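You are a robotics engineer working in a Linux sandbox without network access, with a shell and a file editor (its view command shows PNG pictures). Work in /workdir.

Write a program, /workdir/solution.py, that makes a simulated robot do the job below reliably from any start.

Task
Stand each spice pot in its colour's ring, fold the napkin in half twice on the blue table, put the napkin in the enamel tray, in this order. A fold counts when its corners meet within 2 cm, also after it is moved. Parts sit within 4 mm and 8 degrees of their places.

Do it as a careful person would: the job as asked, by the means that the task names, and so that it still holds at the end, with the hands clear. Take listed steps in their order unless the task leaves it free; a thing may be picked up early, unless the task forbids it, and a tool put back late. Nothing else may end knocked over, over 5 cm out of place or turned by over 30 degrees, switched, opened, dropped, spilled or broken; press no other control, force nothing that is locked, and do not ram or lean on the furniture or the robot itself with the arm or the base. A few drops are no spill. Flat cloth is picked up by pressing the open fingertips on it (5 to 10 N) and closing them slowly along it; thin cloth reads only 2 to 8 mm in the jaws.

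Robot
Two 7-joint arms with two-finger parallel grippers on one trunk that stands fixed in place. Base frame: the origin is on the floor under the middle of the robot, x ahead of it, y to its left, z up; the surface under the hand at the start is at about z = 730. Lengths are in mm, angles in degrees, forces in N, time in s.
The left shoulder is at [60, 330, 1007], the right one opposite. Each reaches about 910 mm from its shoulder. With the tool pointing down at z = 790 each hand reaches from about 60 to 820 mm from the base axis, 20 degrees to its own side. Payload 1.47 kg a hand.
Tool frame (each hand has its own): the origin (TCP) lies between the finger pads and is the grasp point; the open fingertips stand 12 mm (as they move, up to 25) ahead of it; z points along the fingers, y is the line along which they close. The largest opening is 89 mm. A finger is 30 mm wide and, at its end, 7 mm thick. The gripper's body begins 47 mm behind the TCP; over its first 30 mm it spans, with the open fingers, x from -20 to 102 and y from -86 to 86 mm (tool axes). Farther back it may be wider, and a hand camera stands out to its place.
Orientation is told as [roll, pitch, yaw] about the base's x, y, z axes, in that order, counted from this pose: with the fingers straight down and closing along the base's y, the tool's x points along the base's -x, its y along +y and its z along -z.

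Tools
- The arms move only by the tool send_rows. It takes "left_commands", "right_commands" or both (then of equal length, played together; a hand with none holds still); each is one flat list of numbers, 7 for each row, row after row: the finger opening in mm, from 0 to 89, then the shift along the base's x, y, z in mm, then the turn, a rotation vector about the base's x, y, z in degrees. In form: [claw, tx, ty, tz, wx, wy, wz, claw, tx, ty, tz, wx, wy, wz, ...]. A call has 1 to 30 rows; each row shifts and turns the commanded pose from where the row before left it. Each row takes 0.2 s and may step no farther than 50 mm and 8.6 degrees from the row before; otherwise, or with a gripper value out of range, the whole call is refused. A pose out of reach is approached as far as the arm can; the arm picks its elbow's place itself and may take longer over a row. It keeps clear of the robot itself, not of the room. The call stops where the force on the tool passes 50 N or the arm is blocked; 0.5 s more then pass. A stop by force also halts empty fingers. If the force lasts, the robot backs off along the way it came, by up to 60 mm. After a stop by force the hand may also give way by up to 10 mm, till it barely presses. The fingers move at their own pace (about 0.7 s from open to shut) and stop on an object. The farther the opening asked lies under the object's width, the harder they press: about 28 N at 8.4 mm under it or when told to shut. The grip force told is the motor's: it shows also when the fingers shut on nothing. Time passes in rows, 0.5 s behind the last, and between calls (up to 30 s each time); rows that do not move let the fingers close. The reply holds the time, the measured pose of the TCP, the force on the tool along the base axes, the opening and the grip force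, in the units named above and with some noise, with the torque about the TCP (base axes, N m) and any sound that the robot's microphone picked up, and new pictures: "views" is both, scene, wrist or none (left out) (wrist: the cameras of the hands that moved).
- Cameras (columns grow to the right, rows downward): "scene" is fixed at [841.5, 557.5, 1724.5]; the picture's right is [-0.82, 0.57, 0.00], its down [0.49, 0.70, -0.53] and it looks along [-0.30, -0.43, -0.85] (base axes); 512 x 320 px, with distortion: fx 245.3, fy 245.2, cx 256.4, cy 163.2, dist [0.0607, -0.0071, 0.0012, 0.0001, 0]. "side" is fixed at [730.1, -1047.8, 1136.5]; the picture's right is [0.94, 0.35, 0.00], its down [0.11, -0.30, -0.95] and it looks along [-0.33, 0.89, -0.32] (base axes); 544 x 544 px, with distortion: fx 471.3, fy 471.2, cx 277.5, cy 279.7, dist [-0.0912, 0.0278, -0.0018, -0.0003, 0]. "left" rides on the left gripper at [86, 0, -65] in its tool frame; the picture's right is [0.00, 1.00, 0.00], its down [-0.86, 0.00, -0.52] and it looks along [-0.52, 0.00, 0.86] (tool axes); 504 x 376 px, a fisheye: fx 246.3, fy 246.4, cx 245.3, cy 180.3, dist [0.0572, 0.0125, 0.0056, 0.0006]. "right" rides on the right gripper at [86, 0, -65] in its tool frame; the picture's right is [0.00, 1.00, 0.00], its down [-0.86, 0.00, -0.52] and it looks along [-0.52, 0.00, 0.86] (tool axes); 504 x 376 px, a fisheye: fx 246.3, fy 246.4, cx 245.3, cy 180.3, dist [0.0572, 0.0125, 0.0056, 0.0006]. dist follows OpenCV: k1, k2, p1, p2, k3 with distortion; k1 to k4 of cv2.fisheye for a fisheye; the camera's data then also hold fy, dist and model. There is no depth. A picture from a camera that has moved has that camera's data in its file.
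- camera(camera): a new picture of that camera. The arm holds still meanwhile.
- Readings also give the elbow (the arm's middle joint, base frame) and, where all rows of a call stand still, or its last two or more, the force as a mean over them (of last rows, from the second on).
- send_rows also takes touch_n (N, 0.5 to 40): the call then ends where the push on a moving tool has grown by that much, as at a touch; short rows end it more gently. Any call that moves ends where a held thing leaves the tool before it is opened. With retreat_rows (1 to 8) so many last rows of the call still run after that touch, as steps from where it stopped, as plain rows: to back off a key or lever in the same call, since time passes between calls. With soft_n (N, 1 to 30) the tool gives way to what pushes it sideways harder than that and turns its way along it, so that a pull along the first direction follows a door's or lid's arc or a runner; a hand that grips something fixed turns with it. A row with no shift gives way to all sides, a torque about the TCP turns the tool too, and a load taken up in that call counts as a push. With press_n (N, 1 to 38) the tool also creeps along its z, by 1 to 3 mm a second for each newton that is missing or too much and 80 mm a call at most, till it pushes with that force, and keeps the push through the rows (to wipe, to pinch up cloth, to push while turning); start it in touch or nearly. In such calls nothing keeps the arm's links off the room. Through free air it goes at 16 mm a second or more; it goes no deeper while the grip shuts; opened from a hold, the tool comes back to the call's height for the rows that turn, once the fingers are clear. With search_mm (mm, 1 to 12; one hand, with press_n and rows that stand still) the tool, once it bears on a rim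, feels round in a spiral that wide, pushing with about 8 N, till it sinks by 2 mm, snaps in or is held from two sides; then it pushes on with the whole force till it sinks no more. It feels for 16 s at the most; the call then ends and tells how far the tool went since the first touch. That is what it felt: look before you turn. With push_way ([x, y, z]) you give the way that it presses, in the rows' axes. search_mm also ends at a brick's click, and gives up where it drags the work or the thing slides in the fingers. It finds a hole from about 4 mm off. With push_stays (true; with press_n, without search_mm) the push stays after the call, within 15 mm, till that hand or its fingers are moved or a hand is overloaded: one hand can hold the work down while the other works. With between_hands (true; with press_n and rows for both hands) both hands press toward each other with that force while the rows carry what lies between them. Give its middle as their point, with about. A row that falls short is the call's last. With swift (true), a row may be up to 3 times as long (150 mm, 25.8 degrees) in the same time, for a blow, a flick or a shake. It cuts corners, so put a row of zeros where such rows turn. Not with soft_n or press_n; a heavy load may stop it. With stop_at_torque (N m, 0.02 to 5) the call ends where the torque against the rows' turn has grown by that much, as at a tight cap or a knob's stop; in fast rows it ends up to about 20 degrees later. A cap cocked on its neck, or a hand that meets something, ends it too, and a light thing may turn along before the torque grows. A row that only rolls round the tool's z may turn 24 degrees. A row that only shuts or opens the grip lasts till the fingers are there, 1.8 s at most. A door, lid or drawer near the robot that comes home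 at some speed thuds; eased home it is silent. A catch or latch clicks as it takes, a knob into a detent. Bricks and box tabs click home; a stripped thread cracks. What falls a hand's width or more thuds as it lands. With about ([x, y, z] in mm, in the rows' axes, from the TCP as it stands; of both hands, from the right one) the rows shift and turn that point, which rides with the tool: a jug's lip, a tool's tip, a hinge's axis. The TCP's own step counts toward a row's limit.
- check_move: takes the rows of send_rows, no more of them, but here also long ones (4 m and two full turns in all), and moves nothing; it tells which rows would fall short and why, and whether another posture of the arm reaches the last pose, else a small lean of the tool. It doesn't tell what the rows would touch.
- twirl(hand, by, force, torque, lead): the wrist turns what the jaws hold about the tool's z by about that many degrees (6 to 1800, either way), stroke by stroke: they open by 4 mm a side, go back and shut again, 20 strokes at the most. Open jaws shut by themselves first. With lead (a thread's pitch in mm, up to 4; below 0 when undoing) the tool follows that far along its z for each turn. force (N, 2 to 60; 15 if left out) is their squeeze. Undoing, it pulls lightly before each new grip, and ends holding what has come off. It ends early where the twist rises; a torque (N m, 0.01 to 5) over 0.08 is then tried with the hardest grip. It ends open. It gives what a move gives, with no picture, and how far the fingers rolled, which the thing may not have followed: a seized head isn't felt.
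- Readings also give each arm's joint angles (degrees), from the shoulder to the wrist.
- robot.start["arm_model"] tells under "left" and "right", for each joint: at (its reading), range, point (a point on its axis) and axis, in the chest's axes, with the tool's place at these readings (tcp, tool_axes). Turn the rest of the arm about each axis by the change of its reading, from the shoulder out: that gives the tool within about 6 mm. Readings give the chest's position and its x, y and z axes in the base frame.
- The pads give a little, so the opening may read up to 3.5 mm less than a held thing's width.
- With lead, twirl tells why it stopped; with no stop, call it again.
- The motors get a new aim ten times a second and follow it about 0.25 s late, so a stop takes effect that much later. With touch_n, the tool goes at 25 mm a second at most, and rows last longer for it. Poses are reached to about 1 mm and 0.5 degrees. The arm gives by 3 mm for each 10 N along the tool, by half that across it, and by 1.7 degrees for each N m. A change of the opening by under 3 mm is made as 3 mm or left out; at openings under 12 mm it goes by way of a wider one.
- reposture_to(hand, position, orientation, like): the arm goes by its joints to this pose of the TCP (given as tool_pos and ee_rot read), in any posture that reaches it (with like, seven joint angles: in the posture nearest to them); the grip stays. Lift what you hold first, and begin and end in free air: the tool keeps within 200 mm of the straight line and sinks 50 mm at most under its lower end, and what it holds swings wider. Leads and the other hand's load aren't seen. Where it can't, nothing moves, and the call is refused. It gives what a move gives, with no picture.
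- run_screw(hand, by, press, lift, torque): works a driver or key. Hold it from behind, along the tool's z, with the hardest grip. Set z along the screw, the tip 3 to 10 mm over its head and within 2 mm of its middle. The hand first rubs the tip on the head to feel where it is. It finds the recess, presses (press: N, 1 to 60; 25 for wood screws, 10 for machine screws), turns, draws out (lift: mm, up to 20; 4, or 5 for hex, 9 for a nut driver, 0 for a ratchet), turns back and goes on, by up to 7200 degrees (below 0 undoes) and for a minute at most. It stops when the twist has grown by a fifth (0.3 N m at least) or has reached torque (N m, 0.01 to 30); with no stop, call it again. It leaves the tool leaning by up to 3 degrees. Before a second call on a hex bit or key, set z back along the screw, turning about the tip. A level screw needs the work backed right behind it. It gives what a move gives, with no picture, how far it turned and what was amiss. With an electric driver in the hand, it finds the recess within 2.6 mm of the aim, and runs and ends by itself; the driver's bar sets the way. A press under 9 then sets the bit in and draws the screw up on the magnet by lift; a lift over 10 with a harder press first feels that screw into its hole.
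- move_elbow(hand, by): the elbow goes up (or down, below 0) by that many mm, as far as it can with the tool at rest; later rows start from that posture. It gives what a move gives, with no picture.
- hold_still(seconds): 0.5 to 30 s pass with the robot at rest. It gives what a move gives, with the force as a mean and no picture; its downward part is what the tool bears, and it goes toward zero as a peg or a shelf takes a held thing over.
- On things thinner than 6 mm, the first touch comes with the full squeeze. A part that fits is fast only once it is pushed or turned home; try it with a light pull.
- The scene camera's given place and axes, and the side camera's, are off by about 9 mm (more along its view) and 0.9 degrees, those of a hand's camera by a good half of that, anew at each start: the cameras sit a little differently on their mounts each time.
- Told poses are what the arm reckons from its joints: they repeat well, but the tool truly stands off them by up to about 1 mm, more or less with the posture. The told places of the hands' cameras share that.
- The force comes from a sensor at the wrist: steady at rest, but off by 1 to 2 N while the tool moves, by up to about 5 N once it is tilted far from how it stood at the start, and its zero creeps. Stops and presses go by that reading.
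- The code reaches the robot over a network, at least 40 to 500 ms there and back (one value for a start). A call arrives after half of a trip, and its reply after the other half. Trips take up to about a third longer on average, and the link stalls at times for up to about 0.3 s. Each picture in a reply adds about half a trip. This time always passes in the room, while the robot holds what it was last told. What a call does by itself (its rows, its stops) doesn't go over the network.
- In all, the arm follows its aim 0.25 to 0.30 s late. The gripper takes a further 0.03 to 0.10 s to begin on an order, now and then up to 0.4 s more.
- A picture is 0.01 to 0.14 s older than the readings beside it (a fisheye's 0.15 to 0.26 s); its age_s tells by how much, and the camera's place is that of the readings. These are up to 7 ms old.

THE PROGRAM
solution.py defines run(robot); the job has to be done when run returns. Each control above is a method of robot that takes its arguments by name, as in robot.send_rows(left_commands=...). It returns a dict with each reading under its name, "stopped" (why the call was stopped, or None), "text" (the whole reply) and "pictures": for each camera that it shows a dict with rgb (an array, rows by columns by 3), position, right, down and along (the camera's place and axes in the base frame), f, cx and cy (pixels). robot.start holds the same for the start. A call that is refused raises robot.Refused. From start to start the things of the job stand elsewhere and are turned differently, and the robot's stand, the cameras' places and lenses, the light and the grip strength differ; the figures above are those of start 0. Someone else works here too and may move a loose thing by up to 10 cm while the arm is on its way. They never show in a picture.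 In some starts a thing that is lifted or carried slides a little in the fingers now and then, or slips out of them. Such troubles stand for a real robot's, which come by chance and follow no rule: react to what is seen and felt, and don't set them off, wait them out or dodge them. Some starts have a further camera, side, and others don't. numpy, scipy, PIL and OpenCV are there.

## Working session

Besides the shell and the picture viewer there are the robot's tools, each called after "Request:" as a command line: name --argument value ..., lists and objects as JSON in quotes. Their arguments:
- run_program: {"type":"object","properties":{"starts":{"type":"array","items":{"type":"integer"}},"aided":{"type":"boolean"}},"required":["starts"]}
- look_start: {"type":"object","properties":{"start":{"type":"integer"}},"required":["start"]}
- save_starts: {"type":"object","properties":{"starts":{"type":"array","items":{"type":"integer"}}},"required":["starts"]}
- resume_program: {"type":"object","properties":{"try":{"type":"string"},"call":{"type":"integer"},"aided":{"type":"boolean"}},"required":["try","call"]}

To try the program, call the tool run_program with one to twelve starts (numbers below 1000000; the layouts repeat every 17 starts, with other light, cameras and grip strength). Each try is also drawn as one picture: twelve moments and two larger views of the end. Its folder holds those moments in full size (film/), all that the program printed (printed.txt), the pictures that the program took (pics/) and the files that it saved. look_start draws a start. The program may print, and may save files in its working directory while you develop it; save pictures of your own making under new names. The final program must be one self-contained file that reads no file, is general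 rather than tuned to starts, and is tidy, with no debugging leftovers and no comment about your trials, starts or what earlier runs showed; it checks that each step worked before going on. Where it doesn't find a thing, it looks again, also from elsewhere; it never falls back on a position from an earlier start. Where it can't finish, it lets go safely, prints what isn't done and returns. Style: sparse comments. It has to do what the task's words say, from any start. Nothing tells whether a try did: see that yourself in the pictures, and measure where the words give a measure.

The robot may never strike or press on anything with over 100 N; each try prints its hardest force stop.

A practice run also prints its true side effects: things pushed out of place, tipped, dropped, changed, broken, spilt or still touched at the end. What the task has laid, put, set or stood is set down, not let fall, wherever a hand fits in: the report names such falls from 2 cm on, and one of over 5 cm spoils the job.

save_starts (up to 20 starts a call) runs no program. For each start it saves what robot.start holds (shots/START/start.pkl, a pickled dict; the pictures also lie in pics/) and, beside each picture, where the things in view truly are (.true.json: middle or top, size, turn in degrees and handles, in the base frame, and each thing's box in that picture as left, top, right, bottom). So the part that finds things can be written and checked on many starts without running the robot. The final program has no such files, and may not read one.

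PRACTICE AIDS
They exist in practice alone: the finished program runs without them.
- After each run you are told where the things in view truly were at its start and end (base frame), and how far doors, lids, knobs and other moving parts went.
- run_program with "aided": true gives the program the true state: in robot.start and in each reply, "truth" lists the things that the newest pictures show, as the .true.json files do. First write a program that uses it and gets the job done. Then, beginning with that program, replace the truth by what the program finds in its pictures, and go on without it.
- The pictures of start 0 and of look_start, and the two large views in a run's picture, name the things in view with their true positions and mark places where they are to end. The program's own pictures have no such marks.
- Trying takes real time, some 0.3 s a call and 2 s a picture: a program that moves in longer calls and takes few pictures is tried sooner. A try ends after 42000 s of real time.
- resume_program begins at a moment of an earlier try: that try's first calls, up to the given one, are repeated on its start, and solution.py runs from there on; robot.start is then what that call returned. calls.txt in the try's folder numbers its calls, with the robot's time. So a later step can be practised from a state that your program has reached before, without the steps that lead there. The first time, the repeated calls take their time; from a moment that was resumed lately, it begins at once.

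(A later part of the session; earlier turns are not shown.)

```bash
cd /workdir && cat m6_cloth.py m7_job.py
```

```text
ELBOW = 140
DEEP, MARGIN = 44, 12
ASTRAY = "a hand could not get over the napkin"


class Cloth:
    """Two-handed work on the napkin. Pairs of points list the left hand's first."""

    def __init__(self, rig):
        self.rig = rig

    def holds(self):
        return all(0.5 < self.rig.gap(h) < 16 for h in HANDS)

    def span(self):
        return norm(self.fingertips("left") - self.fingertips("right"))

    def middle(self):
        return (self.fingertips("left") + self.fingertips("right")) / 2

    def fingertips(self, hand):
        return (self.rig.place(hand) + self.rig.axes(hand)[:, 2] * reach_of_tips(0))[:2]

    def hover(self, spots, angles, opening):
        """Both hands come to stand over their spots."""
        rig, z = self.rig, TABLE + 110
        rig.rise(HANDS)
        if any(norm(self.fingertips(h) - s) > 90 or abs(wrap(heading(rig.axes(h)[:, 0]) - a)) > 45
               for h, s, a in zip(HANDS, spots, angles)):
            if abs(wrap(angles[0])) < 45:
                self.line_up(spots, angles, z + 30)
            else:
                if norm(rig.place("right")[:2] - spots[0]) < 260:
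                    rig.rest("right")
                for hand, spot, angle in zip(HANDS, [spots[0], spots[1] - [0, 60]], angles):
                    need(rig.swing(hand, *rig.reaching(hand, spot, z + 30, angle)[:2]), ASTRAY)
        need(rig.move({h: [rig.reaching(h, s, z, a, opening)] for h, s, a in zip(HANDS, spots, angles)}), ASTRAY)

    def line_up(self, spots, angles, z):
        """One hand behind the other: the left elbow must stand outward to pass over the right wrist."""
        rig = self.rig
        rig.rest("right")
        need(rig.swing("left", *tips(spots[0], z, angles[0])[:2], elbow=ELBOW), ASTRAY)
        need(rig.swing("right", *tips([spots[1][0], min(spots[1][1] - 200, -100)], z, angles[1])[:2], wrist=-100), ASTRAY)

    def close(self, pose, opening, floor, force):
        """Presses the open fingertips down and shuts them slowly; pose(k, width) is hand k's pose."""
        rig = self.rig
        above = {h: [(pose(k, opening)[0] + UP * (floor + d), pose(k, opening)[1], opening) for d in (40, 3)]
                 for k, h in enumerate(HANDS)}
        need(rig.move(above), "the fingers could not be set on the napkin")
        rig.rows({h: [[opening, *STILL]] * 4 for h in HANDS}, press_n=force)
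        widths = np.linspace(opening, 16, int(round((opening - 16) / 6)) + 1)
        rows = {h: [] for h in HANDS}
        for k, hand in enumerate(HANDS):
            rows[hand] += [row(pose(k, wide), pose(k, narrow)) for wide, narrow in zip(widths, widths[1:])]
            drift = (pose(k, 10)[0] - pose(k, 16)[0]) * [1, 1, 0]
            rows[hand] += [[0, *drift, 0, 0, 0]] * 2 + [[0, *STILL]] * 6
        rig.rows(rows, press_n=force)
        rig.rows({h: [[0, 0, 0, 1.8, 0, 0, 0]] * 4 + [[0, *STILL]] * 3 for h in HANDS})  # the fingers jam while they bear
        need(self.holds(), "a pinch caught no cloth")

    def pinch(self, spots, inward, opening=46, floor=TABLE + 1, lean=0, force=8):
        """Both fingers of each hand stand on the cloth and close along `inward`."""
        angles = [heading(across(n) * np.sign(across(n) @ (s - np.mean(spots, 0)))) for s, n in zip(spots, inward)]
        self.hover(spots, angles, opening)
        self.close(lambda k, width: tips(spots[k], width / 2 * np.sin(np.radians(lean)), angles[k], width,
                                         lean, heading(inward[k])), opening, floor, force)

    def scoop(self, ends, inward, layers, deep, side=MARGIN):
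        """One finger pins the cloth `deep` inside its edge, the other brings the edge in from outside."""
        along = unit(ends[0] - ends[1])
        pins = [end - SIDE[h] * side * along + deep * inward for h, end in zip(HANDS, ends)]
        angles, opening, step = [heading(along), heading(-along)], deep + 11, 0.45 + 0.6 * layers

        def pose(k, width):
            lean = np.degrees(np.arcsin(step / (max(width, 16) + 7)))
            return tips(pins[k] - inward * width / 2, step / 2, angles[k], width, lean, heading(inward))

        self.hover([p - inward * opening / 2 for p in pins], angles, opening)
        self.close(pose, opening, TABLE + 1, 9)

    def abreast(self, hand, span, middle, z, angle, opening=0):
        """A hand's pose, `angle` being the heading from the right hand to the left."""
        return self.rig.reaching(hand, middle + SIDE[hand] * span / 2 * way(angle), z, angle + 90 - 90 * SIDE[hand], opening)

    def travel(self, path, span, step):
        return self.rig.move({h: [self.abreast(h, span, *stop) for stop in path] for h in HANDS}, step=step)

    def carry(self, path, span, step=25):
        moved = self.travel(path, span, step)
        need(self.holds(), "the napkin slipped from the fingers")
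        need(moved, "the hands were stopped while carrying the napkin")

    def tauten(self):
        apart = at(unit(self.fingertips("left") - self.fingertips("right")), 0) * 3
        count = int(np.clip((NAPKIN - self.span()) / 6, 1, 30))
        self.rig.rows({h: [[0, *(SIDE[h] * apart), 0, 0, 0]] * count for h in HANDS}, touch_n=2)
        need(self.holds(), "the napkin slipped from the fingers")
        return self.span() - 3

    def lay(self, end, forward, length):
        """Hangs the held edge out taut and draws the cloth down along x, until the hands are low over `end`."""
        start, ahead = end - [forward * (length + 15), 0], np.array([forward, 0.0])
        self.carry([(start - 20 * ahead, TABLE + length + 26, 90)], self.span(), step=45)
        span = self.tauten()
        stops = [(-25, length + 4), (30, length - 24), (length - 25, 40), (length + 22, 30)]
        self.carry([(start + s * ahead, TABLE + z, 90) for s, z in stops], span, step=35)
        return span

    def drop_edge(self, end, forward, span):
        """Lets go of an edge that was laid down turned over."""
        rig = self.rig
        self.carry([(end + [15 * forward, 0], TABLE + 12, 90)], span)
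        rig.grip(HANDS, 50)
        rig.move({h: [(rig.place(h) + [20 * forward, 0, 60],)] for h in HANDS})

    def smooth_edge(self, end, forward, span):
        """Lets go of an edge by undoing its pinches on the table."""
        rig = self.rig
        self.carry([(end, TABLE + 2, 90)], span, step=10)
        rig.rows({h: [[0, *STILL]] * 3 for h in HANDS}, press_n=8)
        widths = [0, *range(12, 43, 6)]
        rig.rows({h: [[b, forward * (b - a) / 2, SIDE[h] * (b - a) / 6, reach_of_tips(b) - reach_of_tips(a), 0, 0, 0]
                      for a, b in zip(widths, widths[1:])] + [[widths[-1], *STILL]] for h in HANDS}, press_n=8)
        rig.rows({h: [[widths[-1], 0, 0, dz, 0, 0, 0] for dz in (10, 30, 30)] for h in HANDS})

    def iron(self, ends, inward, shifts, seconds):
        """Presses the ends of an edge flat and draws them along the table by `shifts`."""
        rig, along = self.rig, unit(ends[0] - ends[1])
        spots = [end - SIDE[h] * 14 * along + 21 * inward for h, end in zip(HANDS, ends)]
        angles = [heading(along), heading(-along)]
        self.hover(spots, angles, 24)
        need(rig.move({h: [tips(s, TABLE + z, a, 24) for z in (40, 6)] for h, s, a in zip(HANDS, spots, angles)}), ASTRAY)
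        rig.rows({h: [[24, *STILL]] * 5 for h in HANDS}, press_n=7)
        rig.rows({h: [[24, *(shift / 6), 0, 0, 0, 0]] * 6 + [[24, *STILL]] * int(5 * seconds)
                  for h, shift in zip(HANDS, shifts)}, press_n=12)
        rig.rows({h: [[24, 0, 0, dz, 0, 0, 0] for dz in (10, 40, 40)] for h in HANDS})

    def turn_edge(self, ends, goal, layers):
        """Lifts the edge between `ends` and turns it over, till it hangs just short of `goal`; gives the hands' span."""
        start, finish, held = np.mean(ends, 0), np.mean(goal, 0), unit(ends[0] - ends[1])
        self.scoop(ends, across(held) * np.sign(across(held) @ (finish - start)), layers, DEEP)
        ahead, radius, span = unit(finish - start), norm(finish - start) / 2 - DEEP, self.span()
        first, twist = heading(held), wrap(heading(goal[0] - goal[1]) - heading(held))
        arc = [((start + finish) / 2 + ahead * radius * s, TABLE + 1 + radius * z, first + twist * (s + 1) / 2)
               for s, z in ((-0.95, 0.16), (-0.75, 0.43), (-0.3, 0.72), (0.25, 0.72), (0.65, 0.45))]
        self.carry(arc[:2], span)
        if layers == 1:
            span = self.tauten()
        self.carry(arc[2:] + [(finish - ahead * (DEEP + 18), TABLE + 36, first + twist)], span)
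        return span

    def land_edge(self, goal, span, layers, flap):
        """Lays the turned edge down with its `flap` reaching to `goal`, lets go and sweeps the flap over."""
        along = unit(goal[0] - goal[1])
        ahead, angle = across(along) * np.sign(across(along) @ (goal[0] - self.middle())), heading(along)
        landing = (np.mean(goal, 0) if layers == 1 else goal[1] + along * (MARGIN + span / 2)) - ahead * flap
        low = TABLE + 3 + 3 * layers
        self.carry([(landing - ahead * s, low + z, angle) for s, z in ((5, 20), (0, 10), (0, 0))], span, step=12)
        sweep = [(6, 0, 12), (12, 0, 24), (20, 8, 24), (50, 8, 24), (55, 50, 24), (-26, 50, 24), (-26, -3, 24)]
        for stops in (sweep[:2], sweep[2:]):
            self.travel([(landing + ahead * s, low + z, angle, width) for s, z, width in stops], span, 20)
        self.stroke_out(ahead)

    def stroke_out(self, ahead):
        """One finger pins the cloth while the other strokes the edge out."""
        rig, widths = self.rig, np.arange(24, 79, 6)
        rig.rows({h: [[24, *STILL]] * 4 for h in HANDS}, press_n=8)
        rig.rows({h: [[b, *(ahead * (b - a) / 2), reach_of_tips(b) - reach_of_tips(a), 0, 0, 0]
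                      for a, b in zip(widths, widths[1:])] + [[widths[-1], *STILL]] * 10 for h in HANDS}, press_n=8)
        rig.rows({h: [[widths[-1], 0, 0, dz, 0, 0, 0] for dz in (10, 30, 40)] for h in HANDS})

    def jog(self, corner, inward, short, floor, layers):
        """One left finger pins the lower layers at their edge; the other slides the top layer, which lies `short`, up to it."""
        rig, k = self.rig, np.argmax(short)
        skew = np.clip(np.arctan2(short[1 - k], short[k]), -0.5, 0.5)
        closing, stroke = np.cos(skew) * inward[k] + np.sin(skew) * inward[1 - k], short[k] / np.cos(skew) + 3
        fence = corner + (2 - 15 * abs(np.sin(skew))) * inward[k] + (18 - min(skew, 0) * 25) * inward[1 - k]
        widths = 17 + 20 * abs(np.sin(skew)) + np.linspace(stroke, 0, int(stroke // 3.2) + 1)
        out, angle = rig.bearing("left", fence), heading(across(closing) * np.sign(across(closing) @ inward[1 - k]))
        angle += 180 * (abs(wrap(angle - out)) > 155)
        step = 0.6 * layers
        poses = [tips(fence + closing * w / 2, floor + step / 2, angle, w, np.degrees(np.arcsin(step / (w + 7))), heading(closing))
                 for w in widths]
        place, axes, opening = poses[0]
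        need(rig.swing("left", place + 90 * UP, axes) and rig.move({"left": [(place + z * UP, axes, opening) for z in (40, 5)]}), ASTRAY)
        rig.rows({"left": [[opening, *STILL]] * 5}, press_n=8)
        rig.rows({"left": [row(a, b) for a, b in zip(poses, poses[1:])] + [[widths[-1], *STILL]] * 4}, press_n=8)
        rig.rows({"left": [[widths[-1], 0, 0, dz, 0, 0, 0] for dz in (10, 30, 40, 40)]})

    def drag_in(self, ends, inward, tray, deep=40):
        """Takes the folded napkin by its last crease and draws it over the rim, its corners trailing."""
        rig = self.rig
        self.scoop(ends, inward, 3.5, deep, side=14)
        start, span, ahead, first = self.middle(), self.span(), tray.toward(-inward), heading(ends[0] - ends[1])
        last = first + wrap(heading(ahead) - heading(-inward))
        self.carry([(start - inward * 10, TABLE + 15, first), (start - inward * 45, RIM + 18, first)]
                   + [(tray.centre + ahead * s, RIM + z, last) for s, z in ((-60, 18), (0, 11), (45, -4), (64, -12))],
                   span, step=12)
        rig.rows({h: [[width, *(ahead * 5), 0, 0, 0, 0] for width in (10, 20, 30)] + [[30, 0, 0, 25, 0, 0, 0]] * 3
                  for h in HANDS})

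    def press(self, hand, spot, angle, floor, seconds):
        rig = self.rig
        rig.rise([hand])
        need(rig.swing(hand, *tips(spot, TABLE + 110, angle)[:2]), "a hand could not get over the napkin")
        rig.move({hand: [tips(spot, floor + z, angle, 24) for z in (40, 6)]}, step=25)
        rig.rows({hand: [[24, *STILL]] * 6}, press_n=5)
        rig.rows({hand: [[24, *STILL]] * int(5 * seconds)}, press_n=18)
        rig.go(hand, rig.place(hand) + 80 * UP, step=25)
NEAR_LEFT, FAR_LEFT, FAR_RIGHT, NEAR_RIGHT = range(4)


class Linen:
    """Takes the napkin from the tray, spreads and folds it near the table's edge, and puts it back."""

    def __init__(self, rig, eyes, stand):
        self.rig, self.eyes, self.cloth, self.stand = rig, eyes, Cloth(rig), stand[:2]
        self.tray = self.home = None

    def look(self, spot, distance=440):
        """A view of this spot; a near one is from straight above."""
        self.rig.rest("right")
        self.rig.rise(["left"])
        if self.rig.claw["left"] != OPEN:
            self.rig.grip(["left"], OPEN)
        slant, tilt = (26, 0) if distance > 380 else (15, 15)
        return self.eyes.look("left", at(spot, TABLE), distance, -self.rig.bearing("left", spot), slant, tilt)

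    def survey(self):
        """Finds the table's edges and the tray, and chooses where to work."""
        eyes = self.eyes
        for view in filter(None, (self.look(spot, 400) for spot in [(380, 50), (380, 420), (580, 300)])):
            eyes.chart(view)
        labels, _ = ndi.label(ndi.binary_opening(eyes.bare, iterations=2))
        top = eyes.places[labels == 1 + np.bincount(labels.ravel())[1:].argmax()]
        self.edge, self.left = np.sort(top[:, 0])[60] + 5, np.sort(top[:, 1])[-40] - 5
        clear = STAND + 35 + NAPKIN / 2
        if self.stand[1] + clear > 175:
            self.push_stand(40)
        middle = max(self.stand[1] + clear, min(35, self.left - 485))
        self.centre = np.array([max(250, self.edge + 25) + NAPKIN / 2, middle])
        self.see_tray(Tray([580, 290], -90))
        print("   ## plan", self.edge, self.left, self.centre)

    def push_stand(self, by):
        """Makes room: eases the spice stand to the right with two fingertips."""
        rig, start = self.rig, self.stand + [0, STAND + 20]
        poses = [tips(start - [0, s], TABLE + z, 90, 50, 8, -90) for s, z in ((0, 130), (0, 30), (0, 4), (by + 9, 4), (by, 4), (by, 130))]
        if rig.swing("left", *poses[0][:2]) and rig.move({"left": poses[1:3]}, touch_n=4):
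            rig.move({"left": poses[3:]}, step=8)
            self.stand = self.stand - [0, by]

    def see_tray(self, guess):
        for shift in ([0, 0], [-120, 0], [100, 100], [0, -180]):
            view = self.look(guess.centre + shift, 400)
            if found := view and find_tray(view, guess, 210):
                self.tray = found
                print("   ## tray", found.centre, found.angle)
                return view
        raise Trouble("the tray was not found")

    def take_tray(self):
        """The left hand takes the tray by a wall."""
        rig = self.rig
        for _ in range(5):
            guess = self.tray
            rig.rise(["left"])
            need(rig.swing("left", *guess.handle(RIM + 150)[:2]), "the hand could not get over the tray")
            self.tray = find_tray(self.eyes.view("left"), guess, 110)
            if self.tray is None:
                self.see_tray(guess)
            elif norm(self.tray.centre - guess.centre) < 25:
                print("   ## tray", self.tray.centre, self.tray.angle)
                if rig.move({"left": [self.tray.handle(RIM + 46, 24)]}) and rig.move({"left": [self.tray.handle(RIM + 14)]}, touch_n=6):
                    rig.grip(["left"], 0)
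                    if 1.5 < rig.gap("left") < 9:
                        return
                rig.grip(["left"], 24)
                rig.rise(["left"])
                rig.grip(["left"], OPEN)
        raise Trouble("the fingers did not get round the tray's wall")

    def slide_tray(self, goal, within=12):
        """Slides the tray to `goal`, turning it well clear of the table's edges; gives a view of it there."""
        rig = self.rig
        for _ in range(4):
            self.take_tray()
            self.home, tray = self.home or self.tray, self.tray
            end = goal or self.home
            path = [end]
            if abs(end.angle - tray.angle) > 25:
                x, y = (tray.centre + end.centre) / 2
                path.insert(0, Tray([max(x, self.edge + 180), min(y, self.left - 170)], (tray.angle + end.angle) / 2 - 10))
            rig.move({"left": [pose.handle(RIM + 14.5) for pose in path]}, step=20)
            axes = rig.axes("left")
            angle = tray.angle + wrap(heading(axes[:, 0]) - 90 - tray.angle)
            rig.grip(["left"], 24)
            view = self.see_tray(Tray(rig.place("left")[:2] + TRAY * way(angle), angle))
            if norm(self.tray.centre - end.centre) < within and abs(self.tray.angle - end.angle) < within / 2:
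                return view
        raise Trouble("the tray did not follow the hand")

    def on_table(self, places):
        return ((places[..., 0] > self.edge + 6) & (places[..., 1] < self.left - 6) & (self.tray.inset(places) < -3)
                & (np.linalg.norm(places - self.stand, axis=-1) > STAND + 8))

    def see_napkin(self, spot=None, distance=440):
        """The napkin as it lies on the table, or None."""
        spot = self.centre if spot is None else spot
        for _ in range(3):
            view = self.look(spot, distance)
            napkin = view and find_napkin(view, spot, 300, self.on_table)
            if not napkin or napkin.whole:
                break
            spot = napkin.middle
        if napkin:
            print("   ## napkin", round(napkin.area, 2), napkin.whole, napkin.corners().round().astype(int).tolist())
        return napkin

    def lift_out(self):
        """Brings the tray near, takes the napkin by its near corners and draws it out onto the table."""
        cloth = self.cloth
        view = self.slide_tray(Tray([self.edge + 140, min(max(385, self.centre[1] + 280), 430, self.left - 175)], -180))
        tray = self.tray
        napkin = find_napkin(view, tray.centre, 150, lambda places: tray.inset(places) > -5, TRAY_FLOOR + 2, 0.5)
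        need(napkin, "the napkin was not found")
        axes = np.array([way(tray.angle), way(tray.angle - 90)])
        corners = [axes @ (napkin.extreme([1, SIDE[h]] @ axes) - tray.centre) for h in HANDS]
        print("   ## in tray", np.array(corners).round().tolist())
        spots = [tray.centre + [min(u - 10, 77), SIDE[h] * np.clip(SIDE[h] * v - 14, 66, 92)] @ axes for h, (u, v) in zip(HANDS, corners)]
        cloth.pinch(spots, [-axes[0]] * 2, 42, TRAY_FLOOR + 1, lean=3, force=9)
        middle, span = cloth.middle(), cloth.span()
        cloth.carry([(middle, TABLE + 85, 90)], span, 45)
        cloth.carry([(middle + [20, -40], TABLE + 250, 90), (middle + [30, -140], TABLE + 330, 90)], span + 50, 45)
        end = np.array([self.centre[0] + 145, max(min(self.centre[1], tray.centre[1] - TRAY - 175), self.stand[1] + STAND + 192)])
        cloth.drop_edge(end, 1, cloth.lay(end, 1, 300))

    def best_edge(self, napkin, side):
        """The two corners to lift next, the left first: the napkin's own if they show, and rather those on this `side` along x."""
        choices = []
        for (score, left), (other, right) in permutations(napkin.points(), 2):
            skew, inward = abs(wrap(heading(left - right) - 90)), across(unit(right - left))
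            inward *= np.sign(inward @ (napkin.middle - left))
            if skew < 60 and 150 < norm(left - right) < NAPKIN + 12:
                beyond = max(((left - napkin.outline) @ inward).max() - 25, 0)
                choices.append((score + other + 0.5 * (inward[0] * side < 0) - skew / 90 - beyond / 100, left, right, inward))
        need(choices, "no edge of the napkin could be taken")
        return max(choices, key=lambda choice: choice[0])[1:]

    def lay_again(self, napkin, side):
        """Lifts the napkin by one edge and lays it out; gives the side on which that edge then lies."""
        cloth = self.cloth
        *corners, inward = self.best_edge(napkin, side)
        spots, closings = zip(*(napkin.hold(corner, inward) for corner in corners))
        print("   ## edge", np.array(corners).round().tolist(), np.array(spots).round().tolist(), [round(heading(c)) for c in closings])
        cloth.pinch(spots, closings)
        side, angle, middle, span = -np.sign(inward[0]), heading(spots[0] - spots[1]), cloth.middle(), cloth.span() - 10
        end = self.centre + [130 if side > 0 else -117, 0]
        cloth.carry([(middle, TABLE + 50, angle), ((middle + end - [side * 309, 0]) / 2, TABLE + 200, (angle + 90) / 2)], span, 45)
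        cloth.smooth_edge(end, side, cloth.lay(end, side, 294))
        return side

    def spread(self):
        """Leaves the napkin flat and square to the table, and the tray out of its way."""
        side = -1
        for _ in range(9):
            napkin, clear = self.see_napkin(), self.centre[1] + NAPKIN / 2 + TRAY + 30
            if not napkin:
                self.lift_out()
                side = -1
            elif self.tray.centre[1] < clear - 8:
                self.slide_tray(Tray([self.edge + 140, clear + 5], -180))
            elif napkin.flat() and np.abs(np.abs(napkin.corners() - self.centre) - NAPKIN / 2).max() < 45:
                return napkin
            else:
                side = -self.lay_again(napkin, side)
        raise Trouble("the napkin could not be spread out")

    def inward(self, corners, k):
        """The two square ways into the napkin from corner k: along x, then along y."""
        ahead = unit(corners[FAR_LEFT] + corners[FAR_RIGHT] - corners[NEAR_LEFT] - corners[NEAR_RIGHT])
        ahead = unit(ahead + across(unit(corners[NEAR_RIGHT] + corners[FAR_RIGHT] - corners[NEAR_LEFT] - corners[FAR_LEFT])))
        return np.array([ahead * (1, -1, -1, 1)[k], across(ahead) * (-1, -1, 1, 1)[k]])

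    def see_stack(self, spot, inward, hems, expected, tray=None):
        """From close above: the corner of the lower layers, and how far short of it the top layer's lies."""
        spot = spot + 25 * inward.sum(0)
        view = self.look(spot, 220)
        if tray:
            napkin = view and find_napkin(view, spot, 110, lambda places: tray.inset(places) > 4, TRAY_FLOOR + 4, 0.5)
        else:
            napkin = view and find_napkin(view, spot, 110, self.on_table, TABLE + 3)
        need(napkin, "the napkin's corner is not where it was")
        corner, top, clarity = napkin.stack(inward, hems, expected)
        print("   ## stack", corner, top, inward @ (top - corner), round(clarity, 2))
        return corner, inward @ (top - corner)

    def align(self, spot, inward, hems, layers, expected=(8, 3), tray=None):
        """Slides the top layer's corner onto those below; gives their place and how far short it stays."""
        for attempt in range(4):
            spot, short = self.see_stack(spot, inward, hems, expected, tray)
            if short.max() < 6 or attempt == 3:
                return spot, short
            self.cloth.jog(spot, inward, short, (TRAY_FLOOR if tray else TABLE) + 1, layers)
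            expected = np.maximum(short, 0) / 2

    def fold_once(self, napkin):
        cloth, corners = self.cloth, napkin.corners()
        along = unit(corners[NEAR_LEFT] - corners[NEAR_RIGHT])
        shears = [(corners[NEAR_LEFT] - corners[FAR_LEFT]) @ along + 2, (corners[NEAR_RIGHT] - corners[FAR_RIGHT]) @ along - 2]
        cloth.iron(corners[[FAR_LEFT, FAR_RIGHT]], across(along), np.outer(shears, along), 2)
        napkin = self.see_napkin()
        need(napkin and napkin.flat(), "the napkin does not lie flat")
        corners = napkin.corners()
        ways = [self.inward(corners, k) for k in range(4)]
        hems = np.array([inward @ (top - corner) for inward in ways for corner, top, _ in [napkin.stack(inward)]])
        print("   ## hems", hems.round(1).tolist())
        self.hems = hems = (hems + np.c_[hems[::-1, 0], hems[[1, 0, 3, 2], 1]]) / 2
        goal = corners[[NEAR_LEFT, NEAR_RIGHT]]
        cloth.land_edge(goal, cloth.turn_edge(corners[[FAR_LEFT, FAR_RIGHT]], goal, 1), 1, 52)
        for lower, upper in ((NEAR_LEFT, FAR_LEFT), (NEAR_RIGHT, FAR_RIGHT)):
            self.align(corners[lower], ways[lower], hems[upper], 2)
        return self.see_napkin(self.centre - [85, 0], 360)

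    def fold_again(self, napkin):
        cloth, corners = self.cloth, napkin.corners()
        out = across(unit(corners[NEAR_RIGHT] - corners[NEAR_LEFT]))
        start, finish = corners[NEAR_LEFT], corners[NEAR_RIGHT]
        goal = np.array([finish + 166 * out, finish])
        cloth.land_edge(goal, cloth.turn_edge([start + 166 * out, start], goal, 2), 2, 47)
        self.align(finish, np.array([out, across(out)]), self.hems[NEAR_LEFT], 4, (3, 6))
        return self.see_napkin(self.centre - [85, 85], 300)

    def put_in(self, napkin):
        cloth, corners = self.cloth, napkin.corners()
        out = unit(corners[FAR_LEFT] - corners[NEAR_LEFT])
        self.slide_tray(Tray(corners[[FAR_LEFT, NEAR_LEFT]].mean(0) + across(out) * (TRAY + 28), heading(out) - 180), within=8)
        corners = self.see_napkin(napkin.middle, 300).corners()
        out = unit(corners[FAR_LEFT] - corners[NEAR_LEFT])
        cloth.drag_in(corners[[FAR_LEFT, NEAR_LEFT]] - 2 * across(out), -across(out), self.tray)
        view, tray = self.see_tray(self.tray), self.tray
        corners = find_napkin(view, tray.centre, 150, lambda places: tray.inset(places) > 4, TRAY_FLOOR + 4, 0.5).corners()
        self.align(corners[NEAR_RIGHT], self.inward(corners, NEAR_RIGHT), self.hems[NEAR_LEFT], 4, (3, 18), tray)

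    def fold_and_put_away(self):
        self.survey()
        self.put_in(self.fold_again(self.fold_once(self.spread())))
        self.slide_tray(None)
```

```bash
cd /workdir && cat m2_sight.py m5_linen.py
```

```text
# Tints are log(red / green), log(blue / green) and half the log of the brightness, all against the blue table's.
COLOURS = {"purple": (0.6, 0.55, 0), "black": (0.16, -0.02, -0.35), "blue": (-0.2, 0.42, -0.1),
           "green": (-0.48, -0.5, -0.15), "red": (1.05, -0.09, -0.15), "orange": (0.71, -0.66, -0.05),
           "white": (0.18, -0.1, 0.25), "yellow": (0.36, -1.0, 0)}
GROUNDS = {"table": (0, 0, 0), "shade": (0, 0, -0.17), "teal": (-0.45, -0.12, -0.1), "wood": (0.45, -0.22, -0.35)}
NAMES = [*COLOURS, *GROUNDS]
CAMERA = np.array([86.0, 0, -65])


def circle(count):
    return way(np.arange(count) * 360 / count).T


def sample(image, pixels):
    """The image at these (column, row) places."""
    flat = np.float32(pixels).reshape(-1, 2)
    grid = np.resize(flat, (len(flat) // 1000 + 1, 1000, 2))
    values = cv2.remap(image, grid, None, cv2.INTER_LINEAR, borderMode=cv2.BORDER_REPLICATE)
    return values.reshape(-1, *image.shape[2:])[:len(flat)].reshape(pixels.shape[:-1] + image.shape[2:])


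class View:
    """A hand camera's picture. `mount` corrects the camera's told place and axes."""

    def __init__(self, picture, mount, gap):
        self.picture, self.image = picture, picture["rgb"].astype(np.float32)
        self.focal, self.centre = np.array([picture["f"], picture["fy"]]), np.array([picture["cx"], picture["cy"]])
        self.angles = np.linspace(0, np.pi, 1000)
        self.radii = self.angles * np.polyval([*picture["dist"][::-1], 1], self.angles ** 2)
        self.told = np.array([picture[k] for k in ("right", "down", "along")], float).T
        self.names = None
        self.aim(np.zeros(6))
        self.clear = self.unhidden(gap)
        self.aim(mount)
        light = np.log(cv2.GaussianBlur(self.image, (0, 0), 0.8) + 8)
        tint = np.dstack([light[..., 0] - light[..., 1], light[..., 2] - light[..., 1], light.mean(-1) / 2])
        blue = (self.clear > 0) & (abs(tint[..., 0] + 0.22) < 0.16) & (abs(tint[..., 1] - 0.18) < 0.12)
        self.tint = tint - np.median(tint[blue | ~blue.any()], 0)

    def aim(self, mount):
        self.place, self.axes = self.picture["position"] + self.told @ mount[:3], self.told @ turn(mount[3:])

    def unhidden(self, gap):
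        """1 where the picture shows neither the gripper nor the lens's rim."""
        rows, columns = np.indices(self.image.shape[:2])
        clear = np.uint8((np.hypot(columns - self.centre[0], rows - self.centre[1]) < 1.17 * self.focal[0]) & (rows < 325))
        tool = self.told @ np.array([[0, 1, 0], [-0.857, 0, -0.515], [-0.515, 0, 0.857]])
        for side in (-1, 1):
            outline = [(gap / 2 - 4, reach_of_tips(gap) + 4), (gap / 2 + 13, reach_of_tips(gap) + 4), (gap / 2 - 8, -47),
                       (gap / 2 + 32, -25), (95, -47)]
            corners = [[x, side * y, z] for x in (-20, 20) for y, z in outline] - CAMERA
            cv2.fillConvexPoly(clear, cv2.convexHull(np.int32(self.pixels(self.place + corners @ tool.T))), 0)
        clear[[0, -1]] = clear[:, [0, -1]] = 0
        return clear.astype(np.float32)

    def pixels(self, points):
        local = (points - self.place) @ self.axes
        aside = np.hypot(local[..., 0], local[..., 1]) + 1e-9
        radius = np.interp(np.arctan2(aside, local[..., 2]), self.angles, self.radii)
        return local[..., :2] * (radius / aside)[..., None] * self.focal + self.centre

    def ground(self, pixels, z):
        """Where these pixels' rays meet the height z."""
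        flat = (pixels - self.centre) / self.focal
        radius = np.hypot(flat[..., 0], flat[..., 1])[..., None] + 1e-9
        angle = np.interp(radius, self.radii, self.angles)
        rays = np.concatenate([flat * np.sin(angle) / radius, np.cos(angle)], -1) @ self.axes.T
        return self.place[:2] + rays[..., :2] * (z - self.place[2]) / np.minimum(rays[..., 2:], -0.05)

    def read(self, image, places, z):
        """What an image of this view shows at these places of the height z."""
        return sample(image, self.pixels(np.concatenate([places, np.full_like(places[..., :1], z, float)], -1)))

    def sees(self, places, z):
        return self.read(self.clear, places, z) > 0.99

    def paint(self, colour):
        """1 where the picture is nearer to this colour than to any other."""
        if self.names is None:
            tints = [*COLOURS.values(), *GROUNDS.values()]
            self.names = np.argmin([((self.tint - np.float32(t)) ** 2).sum(-1) for t in tints], 0)
        return (self.names == NAMES.index(colour)) * self.clear

    def snap(self, points, normals, reach=2.5):
        """The shift that lays these outline points on the picture's edges."""
        steps, shift = np.arange(-reach, reach + 0.1, 0.25), np.zeros(2)
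        smooth = cv2.GaussianBlur(self.image, (0, 0), 0.7)
        for _ in range(2):
            lines = points[:, None] + shift + normals[:, None] * steps[:, None]
            slope = np.linalg.norm(sample(smooth, lines + 0.7 * normals[:, None]) - sample(smooth, lines - 0.7 * normals[:, None]), axis=-1)
            peak = np.maximum(slope - 0.6 * slope.max(1, keepdims=True), 1e-6)
            offset, weight = peak @ steps / peak.sum(1), np.minimum(slope.max(1) / 15, 1) * sample(self.clear, points)
            shift += least_squares(lambda s: np.r_[weight * (normals @ s - offset), 0.1 * s], [0, 0], loss="cauchy", f_scale=0.5).x
        return shift


def grid(reach, step):
    line = np.arange(-(reach // step), reach // step + 1) * step
    return np.stack(np.meshgrid(line, line, indexing="ij"), -1)


def spot_filter(radius, width, step):
    """Averages over a ring; over a disc if `radius` is 0."""
    kernel = np.float32(abs(np.linalg.norm(grid(radius + width + step, step), axis=-1) - radius) <= width)
    return kernel / kernel.sum()


class Eyes:
    """The hands' cameras, and a map of where they have seen the bare table."""

    def __init__(self, rig):
        self.rig, self.mount = rig, {h: np.zeros(6) for h in HANDS}
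        self.places = grid(900, 5)[70:-70] + [650, -50]
        self.bare, self.seen = np.zeros((2, *self.places.shape[:2]), bool)

    def view(self, hand):
        return View(self.rig.robot.camera(camera=hand)["pictures"][hand], self.mount[hand], self.rig.gap(hand))

    def look(self, hand, target, distance, twist=0, slant=19, tilt=0):
        """A view of `target`, which lies `slant` degrees off the fingers' line; None if the hand cannot get there."""
        rig, out = self.rig, self.rig.bearing(hand, target)
        offset = CAMERA + distance * np.array([-np.sin(np.radians(slant)), 0, np.cos(np.radians(slant))])
        for lean in (0, 10, -10, 20, 30, -20, 40, 50, 60):
            axes = facing(out + twist, lean, out) @ turn([0, tilt, 0])
            place = target - axes @ offset
            if place[2] > TABLE + 125 and rig.flies(hand, place, axes):
                return self.view(hand) if rig.fly(hand, place, axes) else None
        return None

    def chart(self, view):
        tint = view.read(view.tint, self.places, TABLE)
        near = np.linalg.norm(self.places - view.place[:2], axis=-1) < 1.4 * (view.place[2] - TABLE)
        seen = near & view.sees(self.places, TABLE)
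        self.seen |= seen
        self.bare |= seen & (np.hypot(tint[..., 0], tint[..., 1]) < 0.1) & (abs(tint[..., 2]) < 0.25)

    def room(self, places, small=0):
        """How far these places are from anything but bare table and things under `small` across."""
        blocked = ~self.bare
        if small:
            blocked = cv2.morphologyEx(np.uint8(blocked), cv2.MORPH_OPEN, np.uint8(spot_filter(0, small / 2, 5) > 0)) > 0
        room = np.float32(5 * ndi.distance_transform_edt(~blocked))
        return sample(room, ((places - self.places[0, 0]) / 5)[..., ::-1])
NAPKIN, PITCH, STRIPE = 340, 40, 10
TRAY, RIM, TRAY_FLOOR = 118, TABLE + 24, TABLE + 4


class Tray:
    """Its middle, and the heading from the wall that the left hand takes toward that middle."""

    def __init__(self, centre, angle):
        self.centre, self.angle = np.asarray(centre, float), angle

    def toward(self, direction):
        return way(heading(direction) - wrap(heading(direction) - self.angle, 90))

    def handle(self, z, opening=None):
        return at(self.centre - (TRAY - 1.5) * way(self.angle), z), facing(self.angle + 90), opening

    def inset(self, places):
        """How far inside the walls these places lie."""
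        return TRAY - np.abs((places - self.centre) @ np.array([way(self.angle), way(self.angle + 90)]).T).max(-1)

    def rim(self):
        """Points on the straight parts of the rim's outer edge, and their outward normals."""
        normals = np.repeat(way(self.angle + 90 * np.arange(4)).T, 11, 0)
        return self.centre + TRAY * normals + np.tile(np.linspace(-95, 95, 11), 4)[:, None] * across(normals.T).T, normals


def find_tray(view, guess, reach):
    """The tray within `reach` of the guess, or None."""
    places = guess.centre + grid(reach + 180, 3)
    tint, seen = view.read(view.tint, places, RIM), view.sees(places, RIM)
    warmth = tint[..., 0] - tint[..., 1]
    pale, bare = (np.float32(np.where(seen, m, 0.5)) for m in ((warmth > 0.2) & (warmth < 0.55), warmth < 0.2))
    best, offsets = (0, None), grid(175, 3)
    for angle in guess.angle + np.arange(-45, 45, 3):
        inset = Tray([0, 0], angle).inset(offsets)
        bands = [np.float32(abs(inset - depth) < 4) for depth in (5, -6)]
        fit = np.prod([cv2.filter2D(m, -1, band / band.sum())[60:-60, 60:-60] for m, band in zip((pale, bare), bands)], 0)
        if fit.max() > best[0]:
            best = fit.max(), Tray(places[60:-60, 60:-60].reshape(-1, 2)[fit.argmax()], angle)
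    print("   ## tray fit", round(float(best[0]), 2))
    return settle_tray(view, best[1]) if best[0] > 0.45 else None


def settle_tray(view, tray):
    steps = np.arange(-6, 6.1, 0.5)
    for _ in range(2):
        points, normals = tray.rim()
        tint = view.read(view.tint, points[:, None] + normals[:, None] * steps[:, None], RIM)
        warm = np.clip((tint[..., 0] - tint[..., 1] - 0.1) / 0.2, 0, 1)
        edges = points + normals * (12 * warm.mean(1) - 6)[:, None]
        clear = np.maximum(warm[:, 0] - warm[:, -1], 0) * view.sees(points, RIM)
        start = np.r_[tray.centre, tray.angle, 0]
        misses = lambda p: np.r_[(Tray(p[:2], p[2]).inset(edges) - p[3]) * clear, (p - start) * [0.1, 0.1, 0.1, 2]]
        pose = least_squares(misses, start, loss="cauchy").x
        tray = Tray(pose[:2], pose[2])
    return tray


def find_napkin(view, middle, reach, allowed, z=TABLE + 2, warmth=0.28):
    """The napkin at the `allowed` places round `middle`, as if it lay at the height z; or None."""
    places = middle + grid(reach, 1)
    tint, seen = view.read(view.tint, places, z), view.sees(places, z)
    possible = seen & allowed(places) & (abs(tint[..., 1] + 0.1) < 0.3)
    red = ndi.binary_opening(possible & (tint[..., 0] > 0.58), iterations=2)
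    cloth = possible & (tint[..., 0] - tint[..., 1] > warmth) & (ndi.distance_transform_edt(~red) < 19)
    labels, _ = ndi.label(ndi.binary_opening(cloth, iterations=2))
    counts = np.bincount(labels[red], minlength=2)[1:]
    return Napkin(places, tint[..., 0], ndi.binary_fill_holes(labels == 1 + counts.argmax()), seen) if counts.max() > 2000 else None


class Napkin:
    """What a view shows of the napkin, on a grid of millimetres."""

    def __init__(self, places, red, mask, seen):
        self.places, self.red, self.mask = places, red, mask
        self.area, self.middle = mask.sum() / NAPKIN ** 2, places[mask].mean(0)
        self.whole = ndi.binary_erosion(seen, iterations=3)[mask].all()
        line = max(cv2.findContours(np.uint8(mask), cv2.RETR_EXTERNAL, cv2.CHAIN_APPROX_NONE)[0], key=len)[:, 0]
        self.outline = places[line[:, 1], line[:, 0]]

    def covers(self, places):
        return sample(np.float32(self.mask), (places - self.places[0, 0])[..., ::-1])

    def extreme(self, direction):
        reach = self.outline @ unit(direction)
        return np.average(self.outline, 0, np.exp(reach - reach.max())) + 2.5 * unit(direction)

    def corners(self):
        """Near left, far left, far right, near right."""
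        angle = wrap(cv2.minAreaRect(np.float32(self.outline))[2], 90)
        return np.array([self.extreme(way(angle + a)) for a in (135, 45, -45, -135)])

    def stripes(self, spot, angle, spread=20):
        """Clarity and wave vector of the stripes round `spot` that follow each other about along `angle`, and a point on one."""
        near = self.mask & (np.linalg.norm(self.places - spot, axis=-1) < 48)
        offsets, red = (self.places[near] - spot)[::3], self.red[near][::3]
        weights = np.exp(-(offsets ** 2).sum(1) / (2 * 26 ** 2))
        white = np.average(red, 0, weights) - red
        waves = np.array([way(angle + a) / pitch for a in range(-spread, spread + 1, 2) for pitch in range(PITCH - 5, PITCH + 3)])
        sums = np.exp(2j * np.pi * waves @ offsets.T) @ (weights * white) / np.sqrt(weights @ white ** 2 * weights.sum())
        k = np.abs(sums).argmax()
        return abs(sums[k]), waves[k], spot + waves[k] * np.angle(sums[k]) / (2 * np.pi * waves[k] @ waves[k])

    def stack(self, inward, hems=(0, 0), expected=(10, 10)):
        """The corner from which both ways `inward` lead: the outline's, and the top layer's as its stripes tell.

        `hems` say how far from the edges the first stripes lie. Also gives the stripes' clarity."""
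        tip = self.extreme(-inward.sum(0))
        near = self.outline[np.linalg.norm(self.outline - tip, axis=1) < 45] @ inward.T
        low, short = np.percentile(near, 4, axis=0) - 2, np.array(expected, float)
        for _ in range(2):
            spot = (low + np.maximum(short, 0) + 42) @ inward
            clarity, waves, points = map(np.array, zip(*(self.stripes(spot, heading(d)) for d in inward)))
            phases = (waves * (points - low @ inward)).sum(1) * PITCH - hems
            short = np.linalg.solve(PITCH * waves @ inward.T, expected + wrap(phases - expected, PITCH))
        top = low + short
        for k in (0, 1):
            strip = near[near[:, k] < top[k] - 5]
            if short[k] > 11 and len(strip) > 5:
                low[1 - k] = np.percentile(strip[:, 1 - k], 4) - 2
        return low @ inward, top @ inward, clarity.min()

    def flat(self):
        corners = self.corners()
        return self.area > 0.92 and np.linalg.norm(corners - np.roll(corners, 1, 0), axis=1).min() > NAPKIN - 28

    def points(self):
        """The outline's sharp points, each with how much it looks like one of the napkin's own corners."""
        found, patch = [], grid(40, 4).reshape(-1, 2)
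        patch = patch[np.linalg.norm(patch, axis=1) < 42]
        tips = [self.extreme(d) for d in circle(36)]
        for point in sorted(tips, key=lambda p: self.covers(p + patch).mean()):
            if all(norm(point - other) > 60 for _, other in found):
                cloth = self.covers(point + patch)
                inward = unit(cloth @ patch)
                sides = [self.stripes(point + 45 * inward, heading(inward) + a, 30) for a in (-45, 45)]
                wedge = np.all([patch @ wave > 0 for _, wave, _ in sides], 0)
                overlap = (wedge * cloth).sum() / np.maximum(wedge, cloth).sum()
                found.append((overlap * min(sides[0][0], sides[1][0], 0.38) / 0.38, point))
        return found

    def hold(self, corner, inward):
        """The place and closing direction nearest to a corner at which both fingers stand on the cloth."""
        spots, choices = corner + grid(66, 2).reshape(-1, 2), []
        for twist in (0, -12, 12, -25, 25, -40, 40):
            closing = way(heading(inward) + twist)
            fingers = [[side * depth * closing + w * across(closing) for depth in (23, 31) for w in (-10, 0, 10)] for side in (-1, 1)]
            cover = self.covers(spots[:, None] + np.reshape(fingers, (-1, 2))).mean(1)
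            cost = np.linalg.norm(spots - corner, axis=1) + abs(twist) / 4 + 150 * (1 - cover)
            choices.append((cost.min(), spots[cost.argmin()], closing))
        return min(choices, key=lambda choice: choice[0])[1:]
```

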